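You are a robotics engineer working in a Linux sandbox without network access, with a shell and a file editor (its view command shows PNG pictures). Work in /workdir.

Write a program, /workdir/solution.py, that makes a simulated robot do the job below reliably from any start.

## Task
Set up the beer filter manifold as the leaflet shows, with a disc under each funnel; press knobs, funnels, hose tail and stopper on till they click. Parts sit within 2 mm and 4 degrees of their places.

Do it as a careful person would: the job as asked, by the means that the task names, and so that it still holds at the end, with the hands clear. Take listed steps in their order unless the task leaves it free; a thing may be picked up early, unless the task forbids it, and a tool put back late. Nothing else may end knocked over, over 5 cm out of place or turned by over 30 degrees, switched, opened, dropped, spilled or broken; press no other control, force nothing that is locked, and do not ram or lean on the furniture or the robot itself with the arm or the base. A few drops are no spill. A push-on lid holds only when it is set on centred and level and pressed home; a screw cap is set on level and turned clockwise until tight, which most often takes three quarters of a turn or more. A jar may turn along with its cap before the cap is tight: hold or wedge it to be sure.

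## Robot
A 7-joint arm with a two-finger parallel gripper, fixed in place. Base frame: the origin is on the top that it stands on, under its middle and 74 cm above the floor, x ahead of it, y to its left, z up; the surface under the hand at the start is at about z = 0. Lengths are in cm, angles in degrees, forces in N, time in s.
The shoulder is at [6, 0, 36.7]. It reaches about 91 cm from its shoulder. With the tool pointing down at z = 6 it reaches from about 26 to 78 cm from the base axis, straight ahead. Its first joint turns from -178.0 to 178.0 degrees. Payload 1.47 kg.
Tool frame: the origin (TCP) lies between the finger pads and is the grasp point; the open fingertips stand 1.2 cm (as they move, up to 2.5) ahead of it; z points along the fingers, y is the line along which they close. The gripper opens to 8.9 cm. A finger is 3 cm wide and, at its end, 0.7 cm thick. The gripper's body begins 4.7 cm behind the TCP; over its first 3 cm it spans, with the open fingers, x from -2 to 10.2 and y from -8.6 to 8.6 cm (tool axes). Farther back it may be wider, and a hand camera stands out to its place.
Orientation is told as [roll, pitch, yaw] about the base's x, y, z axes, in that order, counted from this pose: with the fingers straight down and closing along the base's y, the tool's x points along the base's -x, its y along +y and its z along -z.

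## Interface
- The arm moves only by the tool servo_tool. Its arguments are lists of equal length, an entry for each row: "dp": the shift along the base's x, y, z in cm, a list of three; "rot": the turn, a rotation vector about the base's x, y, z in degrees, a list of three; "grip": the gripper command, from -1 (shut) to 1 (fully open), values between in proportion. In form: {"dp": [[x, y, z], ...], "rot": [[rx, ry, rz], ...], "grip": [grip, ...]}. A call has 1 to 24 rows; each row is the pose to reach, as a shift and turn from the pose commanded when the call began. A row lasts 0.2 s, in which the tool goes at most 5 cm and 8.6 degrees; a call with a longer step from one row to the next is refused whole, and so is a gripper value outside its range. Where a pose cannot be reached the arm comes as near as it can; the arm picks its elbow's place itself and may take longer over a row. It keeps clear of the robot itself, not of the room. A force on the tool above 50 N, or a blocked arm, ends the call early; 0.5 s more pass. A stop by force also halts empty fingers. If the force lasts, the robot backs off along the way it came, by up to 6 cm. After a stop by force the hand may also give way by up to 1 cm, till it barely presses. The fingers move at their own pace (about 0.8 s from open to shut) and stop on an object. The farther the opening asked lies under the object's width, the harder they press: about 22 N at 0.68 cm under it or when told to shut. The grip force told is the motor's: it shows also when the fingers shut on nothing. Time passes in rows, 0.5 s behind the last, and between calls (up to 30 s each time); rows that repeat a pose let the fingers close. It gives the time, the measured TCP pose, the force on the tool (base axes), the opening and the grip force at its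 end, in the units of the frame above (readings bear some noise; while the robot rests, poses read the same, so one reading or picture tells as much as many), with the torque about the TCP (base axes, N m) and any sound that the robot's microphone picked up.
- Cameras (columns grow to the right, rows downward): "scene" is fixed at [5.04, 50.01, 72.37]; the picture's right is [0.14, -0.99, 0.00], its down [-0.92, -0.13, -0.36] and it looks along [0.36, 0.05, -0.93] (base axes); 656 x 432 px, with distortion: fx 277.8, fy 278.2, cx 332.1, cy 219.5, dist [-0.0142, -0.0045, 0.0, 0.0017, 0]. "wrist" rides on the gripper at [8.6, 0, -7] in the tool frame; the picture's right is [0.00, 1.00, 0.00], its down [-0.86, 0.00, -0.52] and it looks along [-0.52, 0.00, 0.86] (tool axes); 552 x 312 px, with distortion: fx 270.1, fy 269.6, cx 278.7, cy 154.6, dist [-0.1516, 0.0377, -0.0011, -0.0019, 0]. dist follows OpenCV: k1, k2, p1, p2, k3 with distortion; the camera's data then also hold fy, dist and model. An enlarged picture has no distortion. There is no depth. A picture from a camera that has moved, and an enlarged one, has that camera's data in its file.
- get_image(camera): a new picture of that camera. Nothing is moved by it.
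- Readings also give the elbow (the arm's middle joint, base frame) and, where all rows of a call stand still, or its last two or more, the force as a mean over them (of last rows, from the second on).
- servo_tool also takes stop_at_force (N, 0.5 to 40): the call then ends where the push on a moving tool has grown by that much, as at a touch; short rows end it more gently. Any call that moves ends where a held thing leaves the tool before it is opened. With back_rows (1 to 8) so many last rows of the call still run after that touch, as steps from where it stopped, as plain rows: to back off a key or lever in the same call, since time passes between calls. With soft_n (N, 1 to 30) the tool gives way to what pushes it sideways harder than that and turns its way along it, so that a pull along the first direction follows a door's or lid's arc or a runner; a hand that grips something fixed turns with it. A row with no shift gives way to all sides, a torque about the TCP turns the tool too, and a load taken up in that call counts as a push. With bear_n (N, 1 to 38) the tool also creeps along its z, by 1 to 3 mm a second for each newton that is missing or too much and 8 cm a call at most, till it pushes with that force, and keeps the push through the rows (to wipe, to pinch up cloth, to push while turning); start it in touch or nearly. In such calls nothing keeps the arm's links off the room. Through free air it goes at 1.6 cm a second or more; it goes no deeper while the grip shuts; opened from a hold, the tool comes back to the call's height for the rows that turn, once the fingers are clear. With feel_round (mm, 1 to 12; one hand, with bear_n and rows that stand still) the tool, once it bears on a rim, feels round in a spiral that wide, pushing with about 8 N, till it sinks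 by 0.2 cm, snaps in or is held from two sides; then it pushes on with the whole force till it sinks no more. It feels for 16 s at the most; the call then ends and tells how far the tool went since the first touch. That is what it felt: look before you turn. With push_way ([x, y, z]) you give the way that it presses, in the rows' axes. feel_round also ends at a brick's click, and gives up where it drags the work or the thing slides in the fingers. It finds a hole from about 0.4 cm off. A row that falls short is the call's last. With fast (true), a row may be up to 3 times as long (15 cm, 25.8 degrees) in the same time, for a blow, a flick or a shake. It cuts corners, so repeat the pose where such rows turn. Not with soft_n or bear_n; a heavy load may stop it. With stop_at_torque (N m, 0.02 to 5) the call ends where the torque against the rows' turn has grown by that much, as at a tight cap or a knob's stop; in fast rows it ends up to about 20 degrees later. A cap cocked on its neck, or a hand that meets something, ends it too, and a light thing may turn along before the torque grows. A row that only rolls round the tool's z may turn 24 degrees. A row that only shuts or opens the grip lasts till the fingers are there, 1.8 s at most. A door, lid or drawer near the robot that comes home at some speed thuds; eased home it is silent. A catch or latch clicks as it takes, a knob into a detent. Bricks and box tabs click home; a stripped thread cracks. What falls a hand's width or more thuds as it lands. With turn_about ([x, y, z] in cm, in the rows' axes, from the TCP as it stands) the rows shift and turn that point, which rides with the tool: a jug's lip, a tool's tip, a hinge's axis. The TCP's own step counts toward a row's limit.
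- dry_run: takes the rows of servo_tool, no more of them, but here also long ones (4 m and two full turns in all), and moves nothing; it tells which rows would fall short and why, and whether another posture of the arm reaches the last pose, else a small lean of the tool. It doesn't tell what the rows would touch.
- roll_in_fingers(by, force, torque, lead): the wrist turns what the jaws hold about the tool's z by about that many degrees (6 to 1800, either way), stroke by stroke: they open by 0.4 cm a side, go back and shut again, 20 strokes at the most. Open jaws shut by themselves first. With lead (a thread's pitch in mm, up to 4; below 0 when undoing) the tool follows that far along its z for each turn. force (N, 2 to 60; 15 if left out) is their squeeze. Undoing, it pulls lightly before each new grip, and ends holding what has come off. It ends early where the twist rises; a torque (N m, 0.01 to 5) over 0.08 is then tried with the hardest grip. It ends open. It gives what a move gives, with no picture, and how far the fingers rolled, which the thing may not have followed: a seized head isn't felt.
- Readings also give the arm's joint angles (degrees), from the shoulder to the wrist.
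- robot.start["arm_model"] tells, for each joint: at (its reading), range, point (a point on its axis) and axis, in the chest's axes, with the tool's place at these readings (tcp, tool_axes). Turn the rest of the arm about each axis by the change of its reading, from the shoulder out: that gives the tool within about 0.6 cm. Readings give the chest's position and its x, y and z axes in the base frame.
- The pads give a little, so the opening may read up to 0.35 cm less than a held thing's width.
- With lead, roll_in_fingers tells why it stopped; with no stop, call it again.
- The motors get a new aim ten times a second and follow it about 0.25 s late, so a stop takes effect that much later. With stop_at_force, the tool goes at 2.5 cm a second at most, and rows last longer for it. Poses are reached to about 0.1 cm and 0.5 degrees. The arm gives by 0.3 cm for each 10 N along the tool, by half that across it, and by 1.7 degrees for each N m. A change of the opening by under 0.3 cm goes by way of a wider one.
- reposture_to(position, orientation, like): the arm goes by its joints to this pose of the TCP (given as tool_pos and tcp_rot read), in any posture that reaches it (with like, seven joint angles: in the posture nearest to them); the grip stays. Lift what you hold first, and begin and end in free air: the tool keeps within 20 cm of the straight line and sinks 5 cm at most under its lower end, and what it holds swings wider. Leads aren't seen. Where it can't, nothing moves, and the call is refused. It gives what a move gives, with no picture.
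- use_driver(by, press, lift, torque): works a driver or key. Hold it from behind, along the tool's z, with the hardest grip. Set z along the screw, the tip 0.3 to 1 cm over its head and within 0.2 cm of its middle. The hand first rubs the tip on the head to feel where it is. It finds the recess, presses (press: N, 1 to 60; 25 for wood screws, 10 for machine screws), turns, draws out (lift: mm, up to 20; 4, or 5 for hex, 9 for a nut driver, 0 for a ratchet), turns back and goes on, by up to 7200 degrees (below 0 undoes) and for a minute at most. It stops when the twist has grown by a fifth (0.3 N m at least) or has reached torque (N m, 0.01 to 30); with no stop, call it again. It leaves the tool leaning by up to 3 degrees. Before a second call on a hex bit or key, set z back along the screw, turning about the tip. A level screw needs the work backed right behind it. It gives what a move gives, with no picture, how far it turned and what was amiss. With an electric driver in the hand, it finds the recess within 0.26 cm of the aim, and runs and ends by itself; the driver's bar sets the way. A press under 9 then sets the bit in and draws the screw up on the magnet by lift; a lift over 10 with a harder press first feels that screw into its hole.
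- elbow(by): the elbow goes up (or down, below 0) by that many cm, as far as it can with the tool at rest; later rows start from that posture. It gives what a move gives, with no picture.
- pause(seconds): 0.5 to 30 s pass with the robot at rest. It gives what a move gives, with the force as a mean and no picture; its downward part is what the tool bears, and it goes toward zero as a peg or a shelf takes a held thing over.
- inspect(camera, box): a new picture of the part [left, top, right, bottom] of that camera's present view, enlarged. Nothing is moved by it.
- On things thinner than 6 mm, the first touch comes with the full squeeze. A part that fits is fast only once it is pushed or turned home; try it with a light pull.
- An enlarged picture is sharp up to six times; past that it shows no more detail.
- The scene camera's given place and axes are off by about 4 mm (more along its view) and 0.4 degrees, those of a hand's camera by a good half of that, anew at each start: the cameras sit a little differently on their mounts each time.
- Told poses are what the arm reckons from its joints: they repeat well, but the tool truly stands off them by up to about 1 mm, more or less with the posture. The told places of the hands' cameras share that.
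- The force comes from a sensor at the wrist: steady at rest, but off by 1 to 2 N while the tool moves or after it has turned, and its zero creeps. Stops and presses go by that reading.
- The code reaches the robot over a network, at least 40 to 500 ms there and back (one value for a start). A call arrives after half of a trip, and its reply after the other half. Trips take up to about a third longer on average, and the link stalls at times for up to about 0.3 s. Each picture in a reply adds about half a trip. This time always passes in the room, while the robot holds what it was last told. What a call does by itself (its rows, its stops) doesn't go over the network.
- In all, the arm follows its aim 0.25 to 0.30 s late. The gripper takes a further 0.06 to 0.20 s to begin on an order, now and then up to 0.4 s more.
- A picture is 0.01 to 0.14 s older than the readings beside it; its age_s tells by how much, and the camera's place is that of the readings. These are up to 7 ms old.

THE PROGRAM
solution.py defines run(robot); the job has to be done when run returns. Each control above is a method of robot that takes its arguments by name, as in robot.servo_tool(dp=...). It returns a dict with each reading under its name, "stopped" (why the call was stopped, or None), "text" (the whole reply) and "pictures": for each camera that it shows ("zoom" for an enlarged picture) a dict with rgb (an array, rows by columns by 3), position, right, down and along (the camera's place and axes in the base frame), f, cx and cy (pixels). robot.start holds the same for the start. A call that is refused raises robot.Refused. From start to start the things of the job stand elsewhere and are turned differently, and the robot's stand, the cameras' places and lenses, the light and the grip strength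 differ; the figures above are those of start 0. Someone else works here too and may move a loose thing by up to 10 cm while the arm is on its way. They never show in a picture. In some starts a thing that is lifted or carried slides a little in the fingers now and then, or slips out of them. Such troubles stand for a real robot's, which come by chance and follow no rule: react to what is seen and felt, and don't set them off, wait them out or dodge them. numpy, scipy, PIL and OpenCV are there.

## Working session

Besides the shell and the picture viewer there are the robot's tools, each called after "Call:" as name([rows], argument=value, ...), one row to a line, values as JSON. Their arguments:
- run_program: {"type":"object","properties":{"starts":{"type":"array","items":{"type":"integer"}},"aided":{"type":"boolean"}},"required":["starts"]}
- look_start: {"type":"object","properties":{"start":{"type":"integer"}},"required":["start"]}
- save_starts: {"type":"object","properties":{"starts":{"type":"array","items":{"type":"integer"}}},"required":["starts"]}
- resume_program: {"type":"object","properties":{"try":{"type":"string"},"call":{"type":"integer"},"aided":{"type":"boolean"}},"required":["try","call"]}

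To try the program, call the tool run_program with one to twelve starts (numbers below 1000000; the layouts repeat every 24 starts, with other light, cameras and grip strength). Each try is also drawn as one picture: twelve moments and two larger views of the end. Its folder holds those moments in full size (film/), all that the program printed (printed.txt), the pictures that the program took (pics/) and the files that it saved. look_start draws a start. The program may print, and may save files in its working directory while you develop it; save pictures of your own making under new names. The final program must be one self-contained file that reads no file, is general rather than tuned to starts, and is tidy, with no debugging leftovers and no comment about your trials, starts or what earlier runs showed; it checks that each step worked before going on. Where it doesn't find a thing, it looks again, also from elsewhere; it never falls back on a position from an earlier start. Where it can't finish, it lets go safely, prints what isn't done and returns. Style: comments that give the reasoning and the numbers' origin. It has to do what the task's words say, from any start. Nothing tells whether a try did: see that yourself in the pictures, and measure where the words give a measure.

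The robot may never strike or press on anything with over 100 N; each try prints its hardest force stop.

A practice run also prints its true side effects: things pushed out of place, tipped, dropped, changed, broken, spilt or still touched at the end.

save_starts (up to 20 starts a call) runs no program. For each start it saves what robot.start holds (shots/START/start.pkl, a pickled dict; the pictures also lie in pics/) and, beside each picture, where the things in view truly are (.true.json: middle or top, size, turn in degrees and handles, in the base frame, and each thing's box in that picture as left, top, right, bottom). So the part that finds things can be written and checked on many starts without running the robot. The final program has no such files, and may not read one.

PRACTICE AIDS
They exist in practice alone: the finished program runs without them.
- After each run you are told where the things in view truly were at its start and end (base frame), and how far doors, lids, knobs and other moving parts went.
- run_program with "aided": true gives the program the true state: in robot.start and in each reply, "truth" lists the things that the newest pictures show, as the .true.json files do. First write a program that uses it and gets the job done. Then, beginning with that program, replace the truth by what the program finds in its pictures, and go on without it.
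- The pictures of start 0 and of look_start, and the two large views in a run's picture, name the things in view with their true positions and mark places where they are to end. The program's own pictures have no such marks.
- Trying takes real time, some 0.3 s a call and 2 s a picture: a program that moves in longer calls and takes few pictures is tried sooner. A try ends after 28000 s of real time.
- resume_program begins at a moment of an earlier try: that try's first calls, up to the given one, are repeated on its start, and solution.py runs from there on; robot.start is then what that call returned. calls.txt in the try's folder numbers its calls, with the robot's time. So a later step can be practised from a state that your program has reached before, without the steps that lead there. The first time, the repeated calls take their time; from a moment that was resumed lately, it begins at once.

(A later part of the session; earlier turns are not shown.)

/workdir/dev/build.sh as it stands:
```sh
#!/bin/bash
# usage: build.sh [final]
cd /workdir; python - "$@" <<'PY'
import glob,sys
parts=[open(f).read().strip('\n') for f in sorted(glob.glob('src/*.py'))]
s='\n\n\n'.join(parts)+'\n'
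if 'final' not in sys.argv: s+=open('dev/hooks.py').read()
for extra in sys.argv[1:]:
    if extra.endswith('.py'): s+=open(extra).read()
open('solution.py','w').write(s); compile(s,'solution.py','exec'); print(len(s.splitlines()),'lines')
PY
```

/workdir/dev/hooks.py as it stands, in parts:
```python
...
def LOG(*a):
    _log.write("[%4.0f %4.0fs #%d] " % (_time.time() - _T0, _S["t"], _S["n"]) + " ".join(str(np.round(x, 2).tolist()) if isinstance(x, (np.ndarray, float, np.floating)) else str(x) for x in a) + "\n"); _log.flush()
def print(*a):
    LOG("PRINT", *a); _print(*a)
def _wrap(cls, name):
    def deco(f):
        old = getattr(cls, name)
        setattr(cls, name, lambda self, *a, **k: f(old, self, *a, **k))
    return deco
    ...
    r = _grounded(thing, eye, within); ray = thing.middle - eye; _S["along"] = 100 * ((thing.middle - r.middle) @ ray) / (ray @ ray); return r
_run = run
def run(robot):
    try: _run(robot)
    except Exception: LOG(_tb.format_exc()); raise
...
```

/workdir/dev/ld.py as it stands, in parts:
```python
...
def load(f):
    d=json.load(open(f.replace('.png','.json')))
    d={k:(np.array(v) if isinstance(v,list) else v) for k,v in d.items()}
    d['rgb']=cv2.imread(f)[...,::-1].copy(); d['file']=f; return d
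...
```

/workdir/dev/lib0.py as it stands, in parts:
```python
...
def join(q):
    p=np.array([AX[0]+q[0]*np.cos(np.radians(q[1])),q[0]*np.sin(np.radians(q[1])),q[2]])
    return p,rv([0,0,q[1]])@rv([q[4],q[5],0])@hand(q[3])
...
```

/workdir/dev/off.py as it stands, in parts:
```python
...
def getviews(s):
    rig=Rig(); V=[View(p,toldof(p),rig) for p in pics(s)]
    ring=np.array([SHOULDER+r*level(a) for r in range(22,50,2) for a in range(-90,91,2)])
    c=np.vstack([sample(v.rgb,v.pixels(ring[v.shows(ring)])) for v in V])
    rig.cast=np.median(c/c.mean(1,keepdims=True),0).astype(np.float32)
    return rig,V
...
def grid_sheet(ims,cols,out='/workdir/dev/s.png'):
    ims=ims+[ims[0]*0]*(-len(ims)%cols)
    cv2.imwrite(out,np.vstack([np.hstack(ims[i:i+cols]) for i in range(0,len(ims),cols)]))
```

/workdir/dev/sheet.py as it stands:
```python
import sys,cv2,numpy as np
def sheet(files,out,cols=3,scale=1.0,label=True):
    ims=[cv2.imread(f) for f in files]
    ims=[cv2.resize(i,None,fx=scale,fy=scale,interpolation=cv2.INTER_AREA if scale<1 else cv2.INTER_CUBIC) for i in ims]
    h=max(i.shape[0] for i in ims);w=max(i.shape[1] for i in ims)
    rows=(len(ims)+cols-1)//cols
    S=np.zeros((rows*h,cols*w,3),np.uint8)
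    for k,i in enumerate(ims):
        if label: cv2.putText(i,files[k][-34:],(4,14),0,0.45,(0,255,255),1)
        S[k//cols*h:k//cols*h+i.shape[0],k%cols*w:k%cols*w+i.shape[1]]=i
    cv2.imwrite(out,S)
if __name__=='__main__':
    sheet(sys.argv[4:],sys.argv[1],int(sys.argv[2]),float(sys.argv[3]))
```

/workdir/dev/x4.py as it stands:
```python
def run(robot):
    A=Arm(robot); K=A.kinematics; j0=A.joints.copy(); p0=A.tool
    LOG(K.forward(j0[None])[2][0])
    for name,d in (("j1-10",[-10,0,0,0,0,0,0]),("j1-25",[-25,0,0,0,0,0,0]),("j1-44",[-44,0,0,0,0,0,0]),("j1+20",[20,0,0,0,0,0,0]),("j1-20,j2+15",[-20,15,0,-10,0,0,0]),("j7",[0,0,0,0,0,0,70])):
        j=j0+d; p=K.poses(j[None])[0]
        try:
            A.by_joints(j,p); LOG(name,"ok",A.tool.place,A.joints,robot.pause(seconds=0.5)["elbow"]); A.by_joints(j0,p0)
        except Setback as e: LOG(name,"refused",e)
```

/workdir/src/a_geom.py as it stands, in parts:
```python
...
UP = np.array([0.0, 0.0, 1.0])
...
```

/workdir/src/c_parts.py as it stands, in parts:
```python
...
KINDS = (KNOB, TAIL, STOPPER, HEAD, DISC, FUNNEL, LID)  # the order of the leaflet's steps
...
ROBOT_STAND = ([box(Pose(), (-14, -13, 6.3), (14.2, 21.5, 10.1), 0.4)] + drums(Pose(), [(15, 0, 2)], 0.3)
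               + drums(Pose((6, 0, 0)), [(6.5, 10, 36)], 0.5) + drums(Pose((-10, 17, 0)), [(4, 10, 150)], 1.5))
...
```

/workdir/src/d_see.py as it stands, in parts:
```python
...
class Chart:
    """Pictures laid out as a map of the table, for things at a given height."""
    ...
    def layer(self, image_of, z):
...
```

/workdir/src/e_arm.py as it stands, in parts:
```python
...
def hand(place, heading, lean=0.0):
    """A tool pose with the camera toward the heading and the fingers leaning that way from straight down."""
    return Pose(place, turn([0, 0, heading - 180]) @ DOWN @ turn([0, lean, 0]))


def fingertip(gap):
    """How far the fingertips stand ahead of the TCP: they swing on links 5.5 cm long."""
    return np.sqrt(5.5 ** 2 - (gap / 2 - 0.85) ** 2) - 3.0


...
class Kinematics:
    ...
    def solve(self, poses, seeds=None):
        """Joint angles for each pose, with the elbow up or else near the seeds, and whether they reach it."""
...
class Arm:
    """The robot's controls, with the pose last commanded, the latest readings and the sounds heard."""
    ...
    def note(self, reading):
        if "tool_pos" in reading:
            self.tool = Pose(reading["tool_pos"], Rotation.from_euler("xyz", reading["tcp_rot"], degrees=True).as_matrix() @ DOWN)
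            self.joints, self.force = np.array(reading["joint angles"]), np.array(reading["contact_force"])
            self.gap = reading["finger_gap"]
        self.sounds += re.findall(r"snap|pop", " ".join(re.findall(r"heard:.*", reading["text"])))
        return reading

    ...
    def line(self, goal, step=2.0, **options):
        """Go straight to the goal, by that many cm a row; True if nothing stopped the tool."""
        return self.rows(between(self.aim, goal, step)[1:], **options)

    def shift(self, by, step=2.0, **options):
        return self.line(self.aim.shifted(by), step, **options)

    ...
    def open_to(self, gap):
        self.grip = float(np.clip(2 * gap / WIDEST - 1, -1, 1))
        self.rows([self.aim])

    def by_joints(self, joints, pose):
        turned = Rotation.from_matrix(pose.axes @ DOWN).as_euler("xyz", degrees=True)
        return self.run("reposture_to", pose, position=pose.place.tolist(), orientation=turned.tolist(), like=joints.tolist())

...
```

Call:
resume_program(try="016_start6", call=499)

```text
start 6: the program crashed; ended at 803 s after 0 calls; force stops 0; side effects: none; picture: runs/018_start6/film.png
truly, at the start (base frame, cm): filter manifold middle [27.8, 7.2, 4.1], turned -87.0 degrees; filter head middle [26.0, -44.8, 2.7], turned -9.0 degrees; sintered disc middle [28.7, -18.0, 2.1], turned -90.0 degrees; funnel lid middle [40.9, 17.5, 1.4], turned 123.0 degrees; filter head middle [7.2, -28.0, 2.7], turned -114.0 degrees; sintered disc middle [28.7, -26.0, 2.1], turned -90.0 degrees; funnel lid middle [56.7, 47.3, 1.4], turned 142.0 degrees; filter head middle [50.2, -31.7, 2.7], turned -90.0 degrees; sintered disc middle [28.7, -34.0, 2.1], turned -90.0 degrees; funnel lid middle [19.6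, 45.3, 1.4], turned -120.0 degrees; filter funnel middle [26.0, 33.3, 3.4], turned 0.0 degrees; valve knob middle [14.8, 26.5, 1.0], turned -36.0 degrees; filter funnel middle [5.3, 36.8, 3.4], turned -21.0 degrees; valve knob middle [45.4, 45.5, 1.0], turned -15.0 degrees; filter funnel middle [22.5, 56.8, 3.4], turned 65.0 degrees; valve knob middle [44.6, 37.4, 1.0], turned -152.0 degrees
truly, at the end (base frame, cm): filter manifold middle [27.8, 7.2, 4.1], turned -87.0 degrees; filter head middle [28.5, -2.3, 8.3], turned 52.0 degrees; sintered disc middle [27.4, 16.8, 10.9], turned -20.0 degrees; funnel lid middle [40.9, 17.5, 1.4], turned 123.0 degrees; filter head middle [27.5, 16.7, 8.3], turned -61.0 degrees; sintered disc middle [28.0, 7.3, 10.9], turned -19.0 degrees; funnel lid middle [56.7, 47.3, 1.4], turned 142.0 degrees; filter head middle [28.0, 7.2, 8.3], turned -36.0 degrees; sintered disc middle [17.0, -10.4, 0.3], turned 9.0 degrees; funnel lid middle [19.6, 45.3, 1.4], turned -120.0 degrees; filter funnel middle [26.0, 33.3, 3.4], turned 0.0 degrees; valve knob middle [22.2, 16.4, 5.8], turned 32.0 degrees; filter funnel middle [5.3, 36.8, 3.4], turned -21.0 degrees; valve knob middle [23.3, -2.6, 5.8], turned -47.0 degrees; filter funnel middle [22.5, 56.8, 3.4], turned 65.0 degrees; valve knob middle [22.8, 6.9, 5.8], turned -62.0 degrees
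Traceback (most recent call last):
  File "solution.py", line 1687, in run
    A=Arm(robot); K=A.kinematics; j0=A.joints.copy(); p0=A.tool
  File "solution.py", line 899, in __init__
    self.aim, self.lens = self.tool, robot.start["pictures"]["wrist"]
                                     ~~~~~~~~~~~~~~~~~~~~~~~^^^^^^^^^
KeyError: 'wrist'
```

```bash
cd /workdir; python - <<'E'
s=open('dev/hooks.py').read()
s=s.replace('''_run = run
def run(robot):
    try: _run(robot)''','''def _consts():
    g = globals(); c = {n: v for n, v in g.items() if isinstance(v, (Kind, Shape, Block)) or (isinstance(v, type) and v.__module__ == __name__)}
    c.update({"shape" + k.name: k.shape for k in KINDS}); c.update({"stand%d" % i: b for i, b in enumerate(ROBOT_STAND)}); return c
def _dump(job):
    ids = {id(v): n for n, v in _consts().items()}; ids[id(job.arm.robot)] = "robot"
    class P(_pk.Pickler):
        def persistent_id(self, o): return ids.get(id(o))
        def reducer_override(self, o): return (object.__new__, (type(o),), o.__dict__) if type(o).__module__ == __name__ and not isinstance(o, type) else NotImplemented
    with open("state%03d.pkl" % _S["n"], "wb") as f: P(f).dump(job)
def _restore(robot, path):
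    c = _consts(); c["robot"] = robot
    class U(_pk.Unpickler):
        def persistent_load(self, n): return c[n]
    job = U(open(path, "rb")).load(); _S["n"], _S["on"] = int(path[-7:-4]), 0; job.arm.note(robot.start); return job
@_wrap(Job, "step")
def _(old, self, *a):
    _dump(self); return old(self, *a)
_run = run
def run(robot):
    if "wrist" not in robot.start["pictures"]: robot.start["pictures"]["wrist"] = robot.get_image(camera="wrist")["pictures"]["wrist"]
    try: globals().get("experiment", _run)(robot)''')
open('dev/hooks.py','w').write(s)
E
sed -i 's/^def run(robot)/def experiment(robot)/' dev/x4.py; dev/build.sh dev/x4.py
```

```text
1711 lines
```

Call:
resume_program(try="016_start6", call=499)

```text
start 6: the program ran to its end; ended at 821 s after 15 calls; force stops 0; side effects: none; picture: runs/019_start6/film.png
truly, at the start (base frame, cm): filter manifold middle [27.8, 7.2, 4.1], turned -87.0 degrees; filter head middle [26.0, -44.8, 2.7], turned -9.0 degrees; sintered disc middle [28.7, -18.0, 2.1], turned -90.0 degrees; funnel lid middle [40.9, 17.5, 1.4], turned 123.0 degrees; filter head middle [7.2, -28.0, 2.7], turned -114.0 degrees; sintered disc middle [28.7, -26.0, 2.1], turned -90.0 degrees; funnel lid middle [56.7, 47.3, 1.4], turned 142.0 degrees; filter head middle [50.2, -31.7, 2.7], turned -90.0 degrees; sintered disc middle [28.7, -34.0, 2.1], turned -90.0 degrees; funnel lid middle [19.6, 45.3, 1.4], turned -120.0 degrees; filter funnel middle [26.0, 33.3, 3.4], turned 0.0 degrees; valve knob middle [14.8, 26.5, 1.0], turned -36.0 degrees; filter funnel middle [5.3, 36.8, 3.4], turned -21.0 degrees; valve knob middle [45.4, 45.5, 1.0], turned -15.0 degrees; filter funnel middle [22.5, 56.8, 3.4],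 turned 65.0 degrees; valve knob middle [44.6, 37.4, 1.0], turned -152.0 degrees
truly, at the end (base frame, cm): filter manifold middle [27.8, 7.2, 4.1], turned -87.0 degrees; filter head middle [28.5, -2.3, 8.3], turned 52.0 degrees; sintered disc middle [27.4, 16.8, 10.9], turned -20.0 degrees; funnel lid middle [40.9, 17.5, 1.4], turned 123.0 degrees; filter head middle [27.5, 16.7, 8.3], turned -61.0 degrees; sintered disc middle [28.0, 7.3, 10.9], turned -19.0 degrees; funnel lid middle [56.7, 47.3, 1.4], turned 142.0 degrees; filter head middle [28.0, 7.2, 8.3], turned -36.0 degrees; sintered disc middle [17.0, -10.4, 0.3], turned 9.0 degrees; funnel lid middle [19.6, 45.3, 1.4], turned -120.0 degrees; filter funnel middle [26.0, 33.3, 3.4], turned 0.0 degrees; valve knob middle [22.2, 16.4, 5.8], turned 32.0 degrees; filter funnel middle [5.3, 36.8, 3.4], turned -21.0 degrees; valve knob middle [23.3, -2.6, 5.8], turned -47.0 degrees; filter funnel middle [22.5, 56.8, 3.4], turned 65.0 degrees; valve knob middle [22.8, 6.9, 5.8], turned -62.0 degrees
```

```bash
cd /workdir; cut -c1-400 runs/019_start6/log.txt
```

```text
[   5  803s #0] [[6.02, 0.01, 36.71], [6.02, 0.01, 36.71], [-14.85, 14.62, 51.18], [-12.66, 13.23, 55.75], [16.31, -6.62, 55.59], [16.31, -6.62, 55.59], [21.73, -10.66, 45.29]]
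[   6  804s #1] j1-10 ok [18.47, -12.69, 30.35] [-45.4, -60.3, 1.6, 163.3, -0.3, 81.7, -14.5] [-9.9, 16.39, 55.79]
[   6  806s #2] j1-25 refused a move was refused: it found no way there; nothing moved
[   7  806s #2] j1-44 refused a move was refused: it found no way there; nothing moved
[   8  808s #3] j1+20 ok [23.09, -4.86, 30.32] [-15.1, -60.1, 1.3, 163.3, -0.7, 81.8, -14.3] [-15.9, 6.09, 55.91]
[  10  813s #5] j1-20,j2+15 ok [18.11, -17.22, 32.21] [-53.3, -45.7, 0.0, 153.6, -1.5, 81.8, -13.0] [-4.31, 13.9, 60.9]
[  12  818s #7] j7 ok [20.45, -10.3, 30.36] [-35.1, -60.3, 1.2, 163.4, -0.5, 81.8, 55.6] [-12.6, 13.18, 55.8]
[  13  821s #8] END
```

```bash
cd /workdir; python dev/sheet.py dev/s.png 2 1.0 runs/016_start3/m228*.jpg runs/016_start3/m361*.jpg runs/016_start3/m423*.jpg runs/016_start3/m55[0-4]*.jpg; cat dev/t1.py; ls runs/016_start3/pics | head -30; grep -n "survey\|manifold \[" runs/016_start3/log.txt | cut -c1-200
```

```text
exec(open('/workdir/dev/off.py').read())
_b=best_of
ALL=[]
def best_of(*a,**k):
    r=_b(*a,**k); ALL.extend(r); return r
if __name__=='__main__':
  ims=[]
  for s in map(int,sys.argv[1:]):
    t0=time.time(); rig,V=getviews(s); ch=Chart(V); T=truth(s)
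    L=find_leaflet(ch); M=find_manifold(ch); st=manifold_stations()
    pieces=[p for x in st for p in x.pieces(Pose())]
    M2,sc=fit(V,pieces,M,[1,1,.3],[.2,.2,2],0.8); M2.place[2]=0; M2=calibrate(rig,V,pieces,M2); sc=match(V,[(a,M2@b) for a,b in pieces])
    tm=[t for t in T if t['name']=='filter manifold'][0]
    known=ROBOT_STAND+leaflet_blocks(L)+manifold_frame_blocks(M2)+[b for x in st for b in x.blocks(M2)]
    R=find_racks(ch,known)
    print(s,'leaf',L.place[:2].round(1),round(bearing(L.axes[:,0]),1),'man',(M.place-M2.place)[:2].round(1),(M2.place-tm['centre'])[:2].round(2),round(wrap(bearing(M2.axes[:,0])-tm['yaw']),1),round(sc,2),'racks',[(b.pose.place[:2].round(1).tolist(),round(bearing(b.pose.axes[:,0]))) for b in R[::2]],round(time.time()-t0,1))
    known+=R
    for kind,n in ((FUNNEL,3),(LID,3),(DISC,3),(KNOB,3),(TAIL,1),(HEAD,3),(STOPPER,1)):
        ALL.clear(); t0=time.time(); F=find_parts(ch,kind,n,known)
        def err(f):
            d=[np.linalg.norm(f.middle-t['centre']) for t in T if t['name'].endswith(kind.name)]
            return '%.1f'%min(d) if d and min(d)<2 else str(f.middle.round(0))
        print(' |',kind.name[-4:],' '.join('%.2f%s%s'%(f.score,'' if err(f)[0]=='0' or kind in(TAIL,STOPPER) else err(f),'t%d'%f.tilt if f.tilt>5 else '') for f in F),'(%.2f)'%max([0]+[a.score for a in ALL if all(apart(a.middle,f.middle)>3 for f in F) and is_free(a,known)]),'%.0fs'%(time.time()-t0),end='')
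        for f in F[:n]:
            known+=f.blocks()+f.stand()
    print(flush=True)
000_scene.json
000_scene.png
000_wrist.json
000_wrist.png
006_zoom.json
006_zoom.png
007_zoom.json
007_zoom.png
011_zoom.json
011_zoom.png
014_zoom.json
014_zoom.png
015_zoom.json
015_zoom.png
019_zoom.json
019_zoom.png
023_zoom.json
023_zoom.png
024_zoom.json
024_zoom.png
027_zoom.json
027_zoom.png
031_zoom.json
031_zoom.png
032_zoom.json
032_zoom.png
036_zoom.json
036_zoom.png
039_zoom.json
039_zoom.png
1:[   1    2s #1] survey
8:[ 115  130s #73]   manifold [31.49, -17.0, -0.0] -90.05 rig [0.12, -0.05, -0.4] [-0.14, -0.0, -0.27] racks 11
79:[ 422  514s #309] survey
80:[ 485  565s #356]   manifold [31.4, -17.01, -0.0] -90.12 rig [0.12, -0.05, -0.4] [-0.14, -0.0, -0.27] racks 11
87:[ 516  617s #371] survey
89:[ 577  670s #418]   manifold [31.39, -16.99, 0.0] -90.11 rig [0.12, -0.05, -0.4] [-0.14, -0.0, -0.27] racks 11
95:[ 605  724s #434] survey
102:[ 672  778s #481]   manifold [31.43, -17.0, 0.0] -90.17 rig [0.12, -0.05, -0.4] [-0.14, -0.0, -0.27] racks 11
108:[ 725  852s #500] survey
114:[ 786  904s #547]   manifold [31.4, -17.0, 0.0] -90.17 rig [0.12, -0.05, -0.4] [-0.14, -0.0, -0.27] racks 11
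```

View /workdir/dev/s.png

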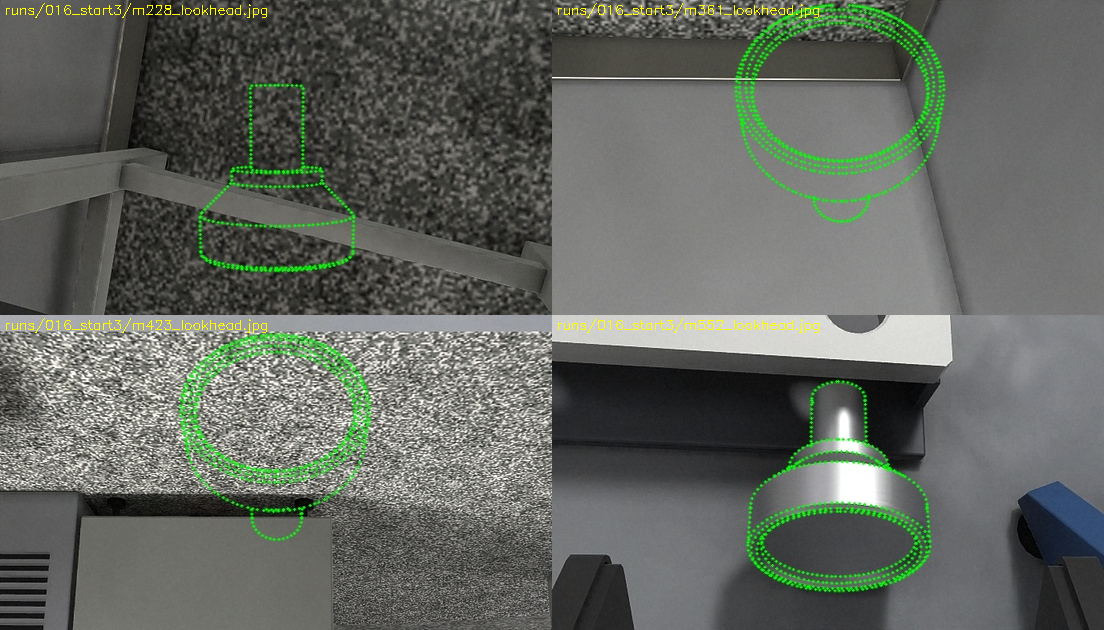

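```bash
cd /workdir; cat > dev/t12.py <<'E'
exec(open('/workdir/dev/off.py').read())
ims=[]
for s in range(12):
    rig,V=getviews(s); ch=Chart(V)
    im=np.dstack([ch.layer(lambda v:v.rgb[...,c],0) for c in (2,1,0)])
    im=np.clip(im*1.3,0,255).astype(np.uint8)[::-1,::-1].copy(); cv2.putText(im,str(s),(4,20),0,0.7,(0,255,255),2); ims.append(im)
grid_sheet(ims,3)
E
OMP_NUM_THREADS=1 python dev/t12.py
```

```text
(no output)
```

View /workdir/dev/s.png

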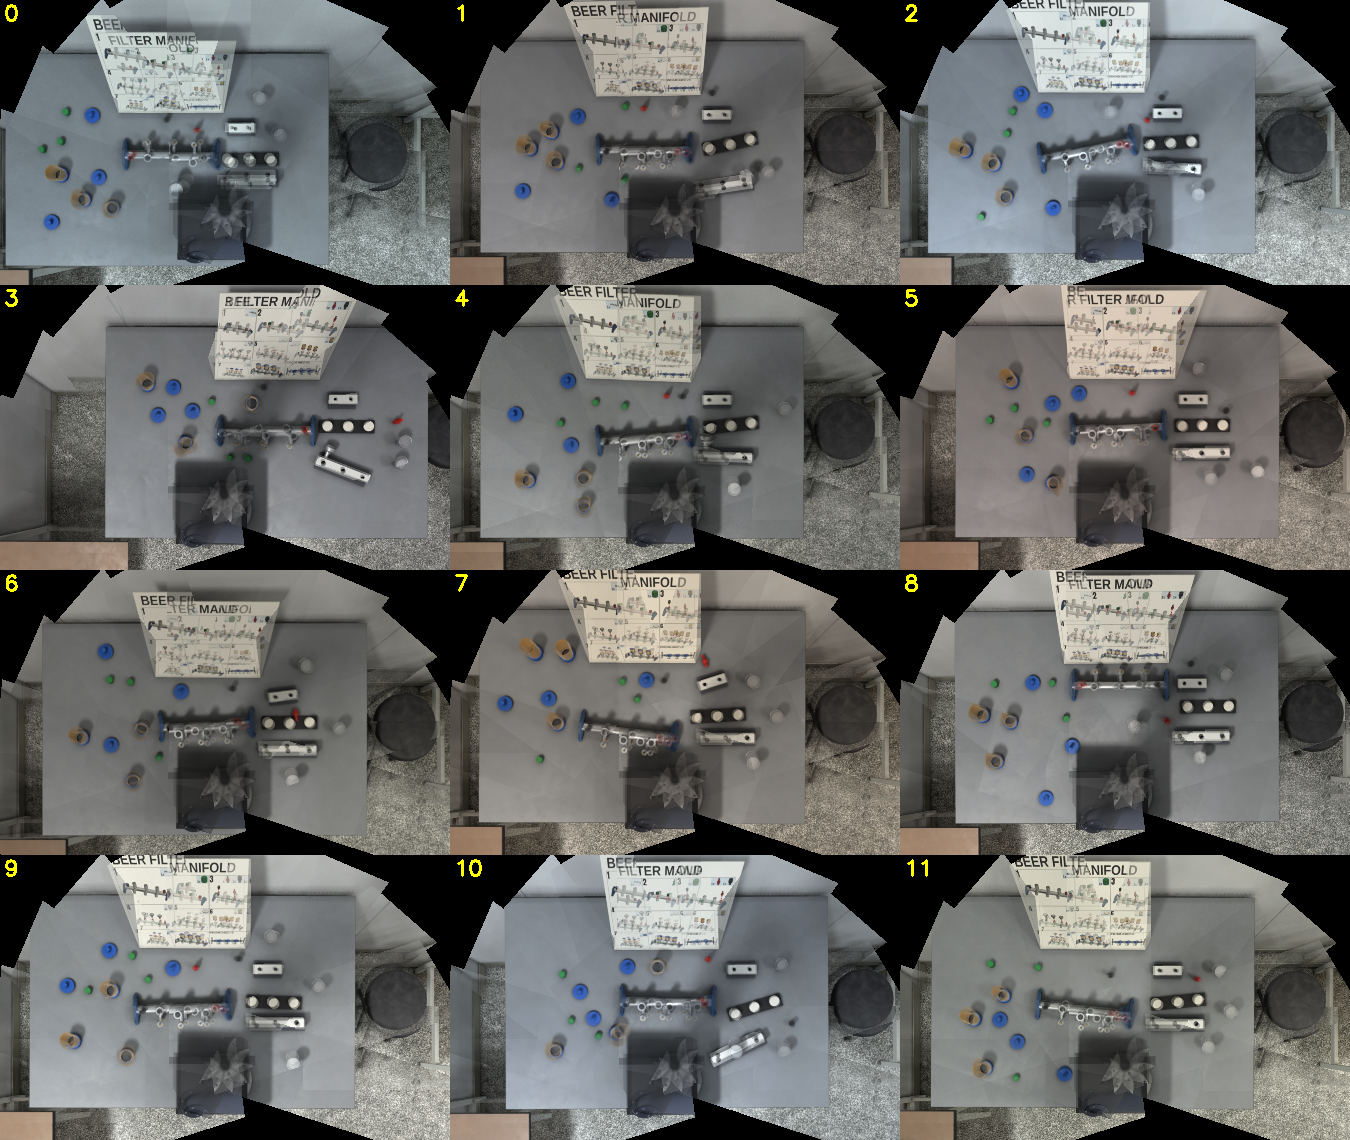

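```bash
cd /workdir; cat > dev/t12.py <<'E'
exec(open('/workdir/dev/off.py').read())
for s in range(12):
    rig,V=getviews(s); ch=Chart(V); t0=time.time()
    grey=ch.layer(lambda v:v.rgb[...,1],0); seen=cv2.erode((grey>0).astype(np.uint8),np.ones((5,5),np.uint8))>0
    g=np.log(grey+10); out=[]
    for axis,sl in ((0,slice(100,350)),(1,slice(50,220))):
        G,S=(g,seen) if axis==0 else (g.T,seen.T)
        slope=np.abs(cv2.blur(np.gradient(G,axis=0)*S,(15,1)))[:,sl]
        st=np.percentile(slope,50,axis=1); c=ch.GRID[:,0,0] if axis==0 else ch.GRID[0,:,1]
        pk=[i for i in range(1,len(st)-1) if st[i]>0.012 and st[i]==st[max(i-5,0):i+6].max()]
        out.append(' '.join('%.1f:%.3f'%(c[i],st[i]) for i in pk))
    print(s,' || '.join(out))
E
OMP_NUM_THREADS=1 python dev/t12.py
```

```text
0 -16.4:0.013 5.6:0.016 16.0:0.031 18.4:0.018 20.8:0.025 28.8:0.165 34.8:0.023 37.6:0.019 42.0:0.017 44.4:0.073 49.2:0.012 54.4:0.013 68.8:0.072 80.4:0.043 || -86.8:0.016 -84.0:0.018 -78.8:0.053 -72.4:0.028 -66.8:0.012 -48.8:0.039 -46.4:0.031 -41.6:0.179 -19.6:0.035 -11.6:0.035 -8.4:0.022 -2.4:0.052 0.0:0.049 6.8:0.016 9.2:0.018 12.4:0.020 18.0:0.049 22.4:0.035 30.8:0.015 39.6:0.023 42.8:0.017 87.6:0.275
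1 -11.6:0.050 19.2:0.025 24.8:0.023 31.2:0.071 33.6:0.071 45.6:0.014 51.6:0.038 73.2:0.154 86.8:0.107 89.2:0.044 || -83.6:0.042 -76.8:0.023 -70.8:0.013 -63.2:0.013 -58.4:0.026 -51.6:0.200 -19.2:0.025 -11.2:0.040 -4.8:0.027 -1.2:0.022 2.8:0.020 7.2:0.014 11.2:0.014 19.2:0.033 28.4:0.014 31.6:0.022 77.6:0.156 81.2:0.053 85.6:0.094
2 -12.0:0.049 6.8:0.012 10.0:0.019 20.4:0.048 26.8:0.033 31.2:0.054 52.4:0.034 73.6:0.119 88.8:0.080 || -82.8:0.049 -78.8:0.026 -71.2:0.016 -65.2:0.013 -58.8:0.023 -52.4:0.170 -19.6:0.045 -8.4:0.054 -1.6:0.026 1.6:0.029 17.6:0.026 20.0:0.037 22.8:0.028 30.8:0.021 34.8:0.022 78.4:0.166 82.0:0.065 86.0:0.114
3 -13.2:0.031 20.8:0.015 26.0:0.029 29.6:0.038 32.0:0.065 34.8:0.049 52.0:0.126 72.8:0.109 81.2:0.023 || -81.2:0.096 -42.0:0.028 -35.6:0.015 -17.2:0.054 -10.4:0.030 -7.2:0.031 -2.0:0.026 3.6:0.043 19.6:0.047 22.8:0.013 47.2:0.107 53.2:0.015 57.6:0.022 62.4:0.023 69.6:0.070 72.0:0.075
4 -11.6:0.027 6.4:0.017 9.2:0.013 19.2:0.048 25.2:0.040 31.6:0.070 49.6:0.014 54.0:0.015 72.8:0.134 85.6:0.046 88.8:0.049 || -88.0:0.013 -82.0:0.037 -76.4:0.020 -67.2:0.014 -64.4:0.016 -58.0:0.028 -55.2:0.023 -51.6:0.206 -31.2:0.019 -19.6:0.029 -10.4:0.037 -6.8:0.051 -1.6:0.029 1.6:0.025 18.8:0.049 31.2:0.034 38.4:0.029 77.6:0.151 81.2:0.062 85.2:0.138
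5 -11.2:0.029 19.2:0.034 26.8:0.037 32.0:0.066 36.8:0.098 52.0:0.058 58.4:0.020 74.0:0.098 87.6:0.118 || -87.2:0.026 -77.6:0.013 -75.2:0.016 -61.6:0.143 -32.0:0.022 -24.0:0.012 -18.8:0.062 -12.0:0.025 -7.6:0.025 -2.0:0.034 1.2:0.017 18.8:0.077 41.6:0.020 67.6:0.116 70.8:0.026 77.2:0.075 80.8:0.139 86.8:0.013
6 -16.0:0.039 6.4:0.017 16.8:0.044 19.2:0.048 26.0:0.082 31.6:0.106 46.8:0.048 54.0:0.016 69.2:0.192 77.2:0.212 81.2:0.044 || -86.4:0.039 -84.0:0.039 -79.2:0.013 -73.2:0.013 -61.6:0.024 -56.8:0.218 -32.0:0.013 -29.2:0.019 -25.6:0.023 -18.4:0.042 -12.4:0.040 -9.2:0.045 -2.0:0.037 2.0:0.032 16.0:0.025 20.4:0.043 24.0:0.023 27.2:0.025 72.8:0.115 79.6:0.069 83.2:0.120
7 -11.6:0.026 18.8:0.038 28.8:0.070 46.8:0.012 52.8:0.076 56.4:0.020 62.8:0.015 73.6:0.115 88.8:0.059 || -84.0:0.053 -75.6:0.018 -71.2:0.012 -67.6:0.012 -63.6:0.013 -58.8:0.026 -52.4:0.200 -28.8:0.012 -18.8:0.060 -11.2:0.057 -2.0:0.035 1.6:0.027 4.4:0.022 8.4:0.025 12.8:0.024 18.8:0.054 22.4:0.029 78.0:0.176 81.6:0.072 85.6:0.132
8 -17.2:0.019 -14.0:0.032 -11.2:0.054 19.6:0.045 28.4:0.013 32.4:0.022 38.4:0.021 42.4:0.075 45.2:0.119 48.0:0.082 52.8:0.025 68.4:0.024 73.2:0.109 81.6:0.020 88.0:0.121 || -87.2:0.046 -81.6:0.012 -79.2:0.014 -74.0:0.014 -70.4:0.013 -61.6:0.219 -32.0:0.024 -27.6:0.013 -23.2:0.015 -18.0:0.107 -12.0:0.023 -9.6:0.031 -2.0:0.029 2.0:0.028 19.2:0.057 67.6:0.135 72.0:0.026 77.2:0.062 80.8:0.148
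9 -11.2:0.035 19.6:0.036 26.8:0.052 29.2:0.070 32.4:0.091 47.6:0.019 50.0:0.017 52.4:0.029 54.8:0.022 59.6:0.013 73.2:0.095 88.4:0.104 || -84.0:0.051 -75.6:0.017 -69.6:0.013 -58.4:0.025 -55.6:0.029 -52.4:0.200 -31.6:0.017 -19.6:0.044 -10.0:0.045 -7.6:0.040 -3.6:0.030 1.6:0.023 10.0:0.013 19.6:0.037 22.4:0.029 24.8:0.013 34.8:0.038 78.0:0.165 81.6:0.079 85.6:0.104
10 -11.2:0.025 10.4:0.019 17.6:0.029 26.0:0.030 29.6:0.056 32.4:0.056 38.0:0.018 49.6:0.013 72.8:0.087 80.8:0.017 87.2:0.091 || -87.2:0.028 -82.4:0.013 -74.8:0.013 -64.4:0.028 -61.6:0.180 -31.6:0.013 -18.0:0.055 -12.0:0.029 -8.8:0.022 -2.0:0.034 2.0:0.032 5.2:0.024 10.4:0.014 19.2:0.062 67.6:0.120 72.0:0.024 77.2:0.058 81.2:0.096
11 -11.6:0.040 18.8:0.040 24.4:0.041 29.2:0.051 32.8:0.056 49.6:0.013 72.8:0.107 86.8:0.067 || -88.4:0.014 -83.6:0.050 -69.2:0.014 -64.8:0.013 -58.4:0.023 -55.6:0.027 -52.0:0.154 -31.2:0.018 -19.2:0.035 -10.4:0.049 -1.6:0.035 1.2:0.019 4.4:0.024 18.4:0.046 22.0:0.029 32.0:0.015 52.0:0.015 77.2:0.183 81.2:0.061 85.2:0.158
```

```bash
cd /workdir; cat > dev/x4.py <<'E'
def experiment(robot):
    A=Arm(robot); K=A.kinematics
    p=hand((38,-45,25),-40); A.by_joints(K.solve([p])[0][0],p)
    p=hand((38,-45,6),-40); A.line(p,2)
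    for gap in (0.4,5.3):
        A.open_to(gap)
        for step,force in ((0.4,4),(0.15,4),(0.15,18),(0.05,18)):
            A.line(hand((38,-45,fingertip(gap)+(1.5 if step>0.1 else 0.3)),-40),1); f0=A.force
            r=A.shift(-UP*24*step,step*1.001,stop_at_force=force)
            LOG(gap,step,force,r,"tip z",A.tool.place[2]-fingertip(gap),"F",A.force-f0,"gap",A.gap)
        A.line(hand((38,-45,fingertip(gap)+0.4),-40),1); f0=A.force; out=[]
        for i in range(10):
            A.shift(-UP*0.1,0.05); out.append((A.aim.place[2]-fingertip(gap),A.tool.place[2]-fingertip(gap),(A.force-f0)[2]))
            if out[-1][2]>22: break
        LOG(np.array(out)); A.line(p,1)
E
dev/build.sh dev/x4.py
```

```text
1718 lines
```

Call:
resume_program(try="016_start6", call=499)

```text
start 6: the program ran to its end; ended at 883 s after 45 calls; force stops 0; side effects: none; picture: runs/020_start6/film.png
truly, at the start (base frame, cm): filter manifold middle [27.8, 7.2, 4.1], turned -87.0 degrees; filter head middle [26.0, -44.8, 2.7], turned -9.0 degrees; sintered disc middle [28.7, -18.0, 2.1], turned -90.0 degrees; funnel lid middle [40.9, 17.5, 1.4], turned 123.0 degrees; filter head middle [7.2, -28.0, 2.7], turned -114.0 degrees; sintered disc middle [28.7, -26.0, 2.1], turned -90.0 degrees; funnel lid middle [56.7, 47.3, 1.4], turned 142.0 degrees; filter head middle [50.2, -31.7, 2.7], turned -90.0 degrees; sintered disc middle [28.7, -34.0, 2.1], turned -90.0 degrees; funnel lid middle [19.6, 45.3, 1.4], turned -120.0 degrees; filter funnel middle [26.0, 33.3, 3.4], turned 0.0 degrees; valve knob middle [14.8, 26.5, 1.0], turned -36.0 degrees; filter funnel middle [5.3, 36.8, 3.4], turned -21.0 degrees; valve knob middle [45.4, 45.5, 1.0], turned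 -15.0 degrees; filter funnel middle [22.5, 56.8, 3.4], turned 65.0 degrees; valve knob middle [44.6, 37.4, 1.0], turned -152.0 degrees
truly, at the end (base frame, cm): filter manifold middle [27.8, 7.2, 4.1], turned -87.0 degrees; filter head middle [28.5, -2.3, 8.3], turned 52.0 degrees; sintered disc middle [27.4, 16.8, 10.9], turned -20.0 degrees; funnel lid middle [40.9, 17.5, 1.4], turned 123.0 degrees; filter head middle [27.5, 16.7, 8.3], turned -61.0 degrees; sintered disc middle [28.0, 7.3, 10.9], turned -19.0 degrees; funnel lid middle [56.7, 47.3, 1.4], turned 142.0 degrees; filter head middle [28.0, 7.2, 8.3], turned -36.0 degrees; sintered disc middle [17.0, -10.4, 0.3], turned 9.0 degrees; funnel lid middle [19.6, 45.3, 1.4], turned -120.0 degrees; filter funnel middle [26.0, 33.3, 3.4], turned 0.0 degrees; valve knob middle [22.2, 16.4, 5.8], turned 32.0 degrees; filter funnel middle [5.3, 36.8, 3.4], turned -21.0 degrees; valve knob middle [23.3, -2.6, 5.8], turned -47.0 degrees; filter funnel middle [22.5, 56.8, 3.4], turned 65.0 degrees; valve knob middle [22.8, 6.9, 5.8], turned -62.0 degrees
```

```bash
cd /workdir; cut -c1-400 runs/020_start6/log.txt
```

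```text
[  18  815s #5] 0.4 0.4 4 False tip z 0.04 F [0.0, 0.6, 0.6] gap 0.36
[  21  819s #7] 0.4 0.15 4 False tip z 0.05 F [-0.3, 0.1, 1.1] gap 0.36
[  25  824s #9] 0.4 0.15 18 False tip z 0.05 F [-0.2, 0.0, 0.6] gap 0.36
[  31  830s #11] 0.4 0.05 18 False tip z 0.04 F [-0.3, 0.7, 0.9] gap 0.36
[  47  845s #22] [[0.3, 0.21, 0.2], [0.2, 0.13, 0.0], [0.1, 0.04, 0.3], [-0.0, 0.03, 2.7], [-0.1, 0.03, 2.9], [-0.2, 0.03, 5.1], [-0.3, 0.03, 7.3], [-0.4, 0.03, 9.5], [-0.5, 0.03, 11.6], [-0.6, 0.02, 13.9]]
[  53  851s #26] 5.3 0.4 4 False tip z 0.06 F [-0.4, 0.4, 0.8] gap 5.36
[  55  855s #28] 5.3 0.15 4 False tip z 0.05 F [0.1, 0.0, 0.5] gap 5.36
[  59  861s #30] 5.3 0.15 18 False tip z 0.06 F [-0.3, -0.2, 1.4] gap 5.24
[  63  867s #32] 5.3 0.05 18 False tip z 0.06 F [-0.3, 0.7, 1.7] gap 5.24
[  75  881s #43] [[0.3, 0.24, 0.2], [0.2, 0.15, 0.0], [0.1, 0.08, 0.7], [-0.0, 0.07, 2.7], [-0.1, 0.06, 4.8], [-0.2, 0.06, 7.0], [-0.3, 0.05, 9.0], [-0.4, 0.04, 11.1], [-0.5, 0.04, 12.4], [-0.6, 0.04, 14.4]]
[  77  883s #44] END
```

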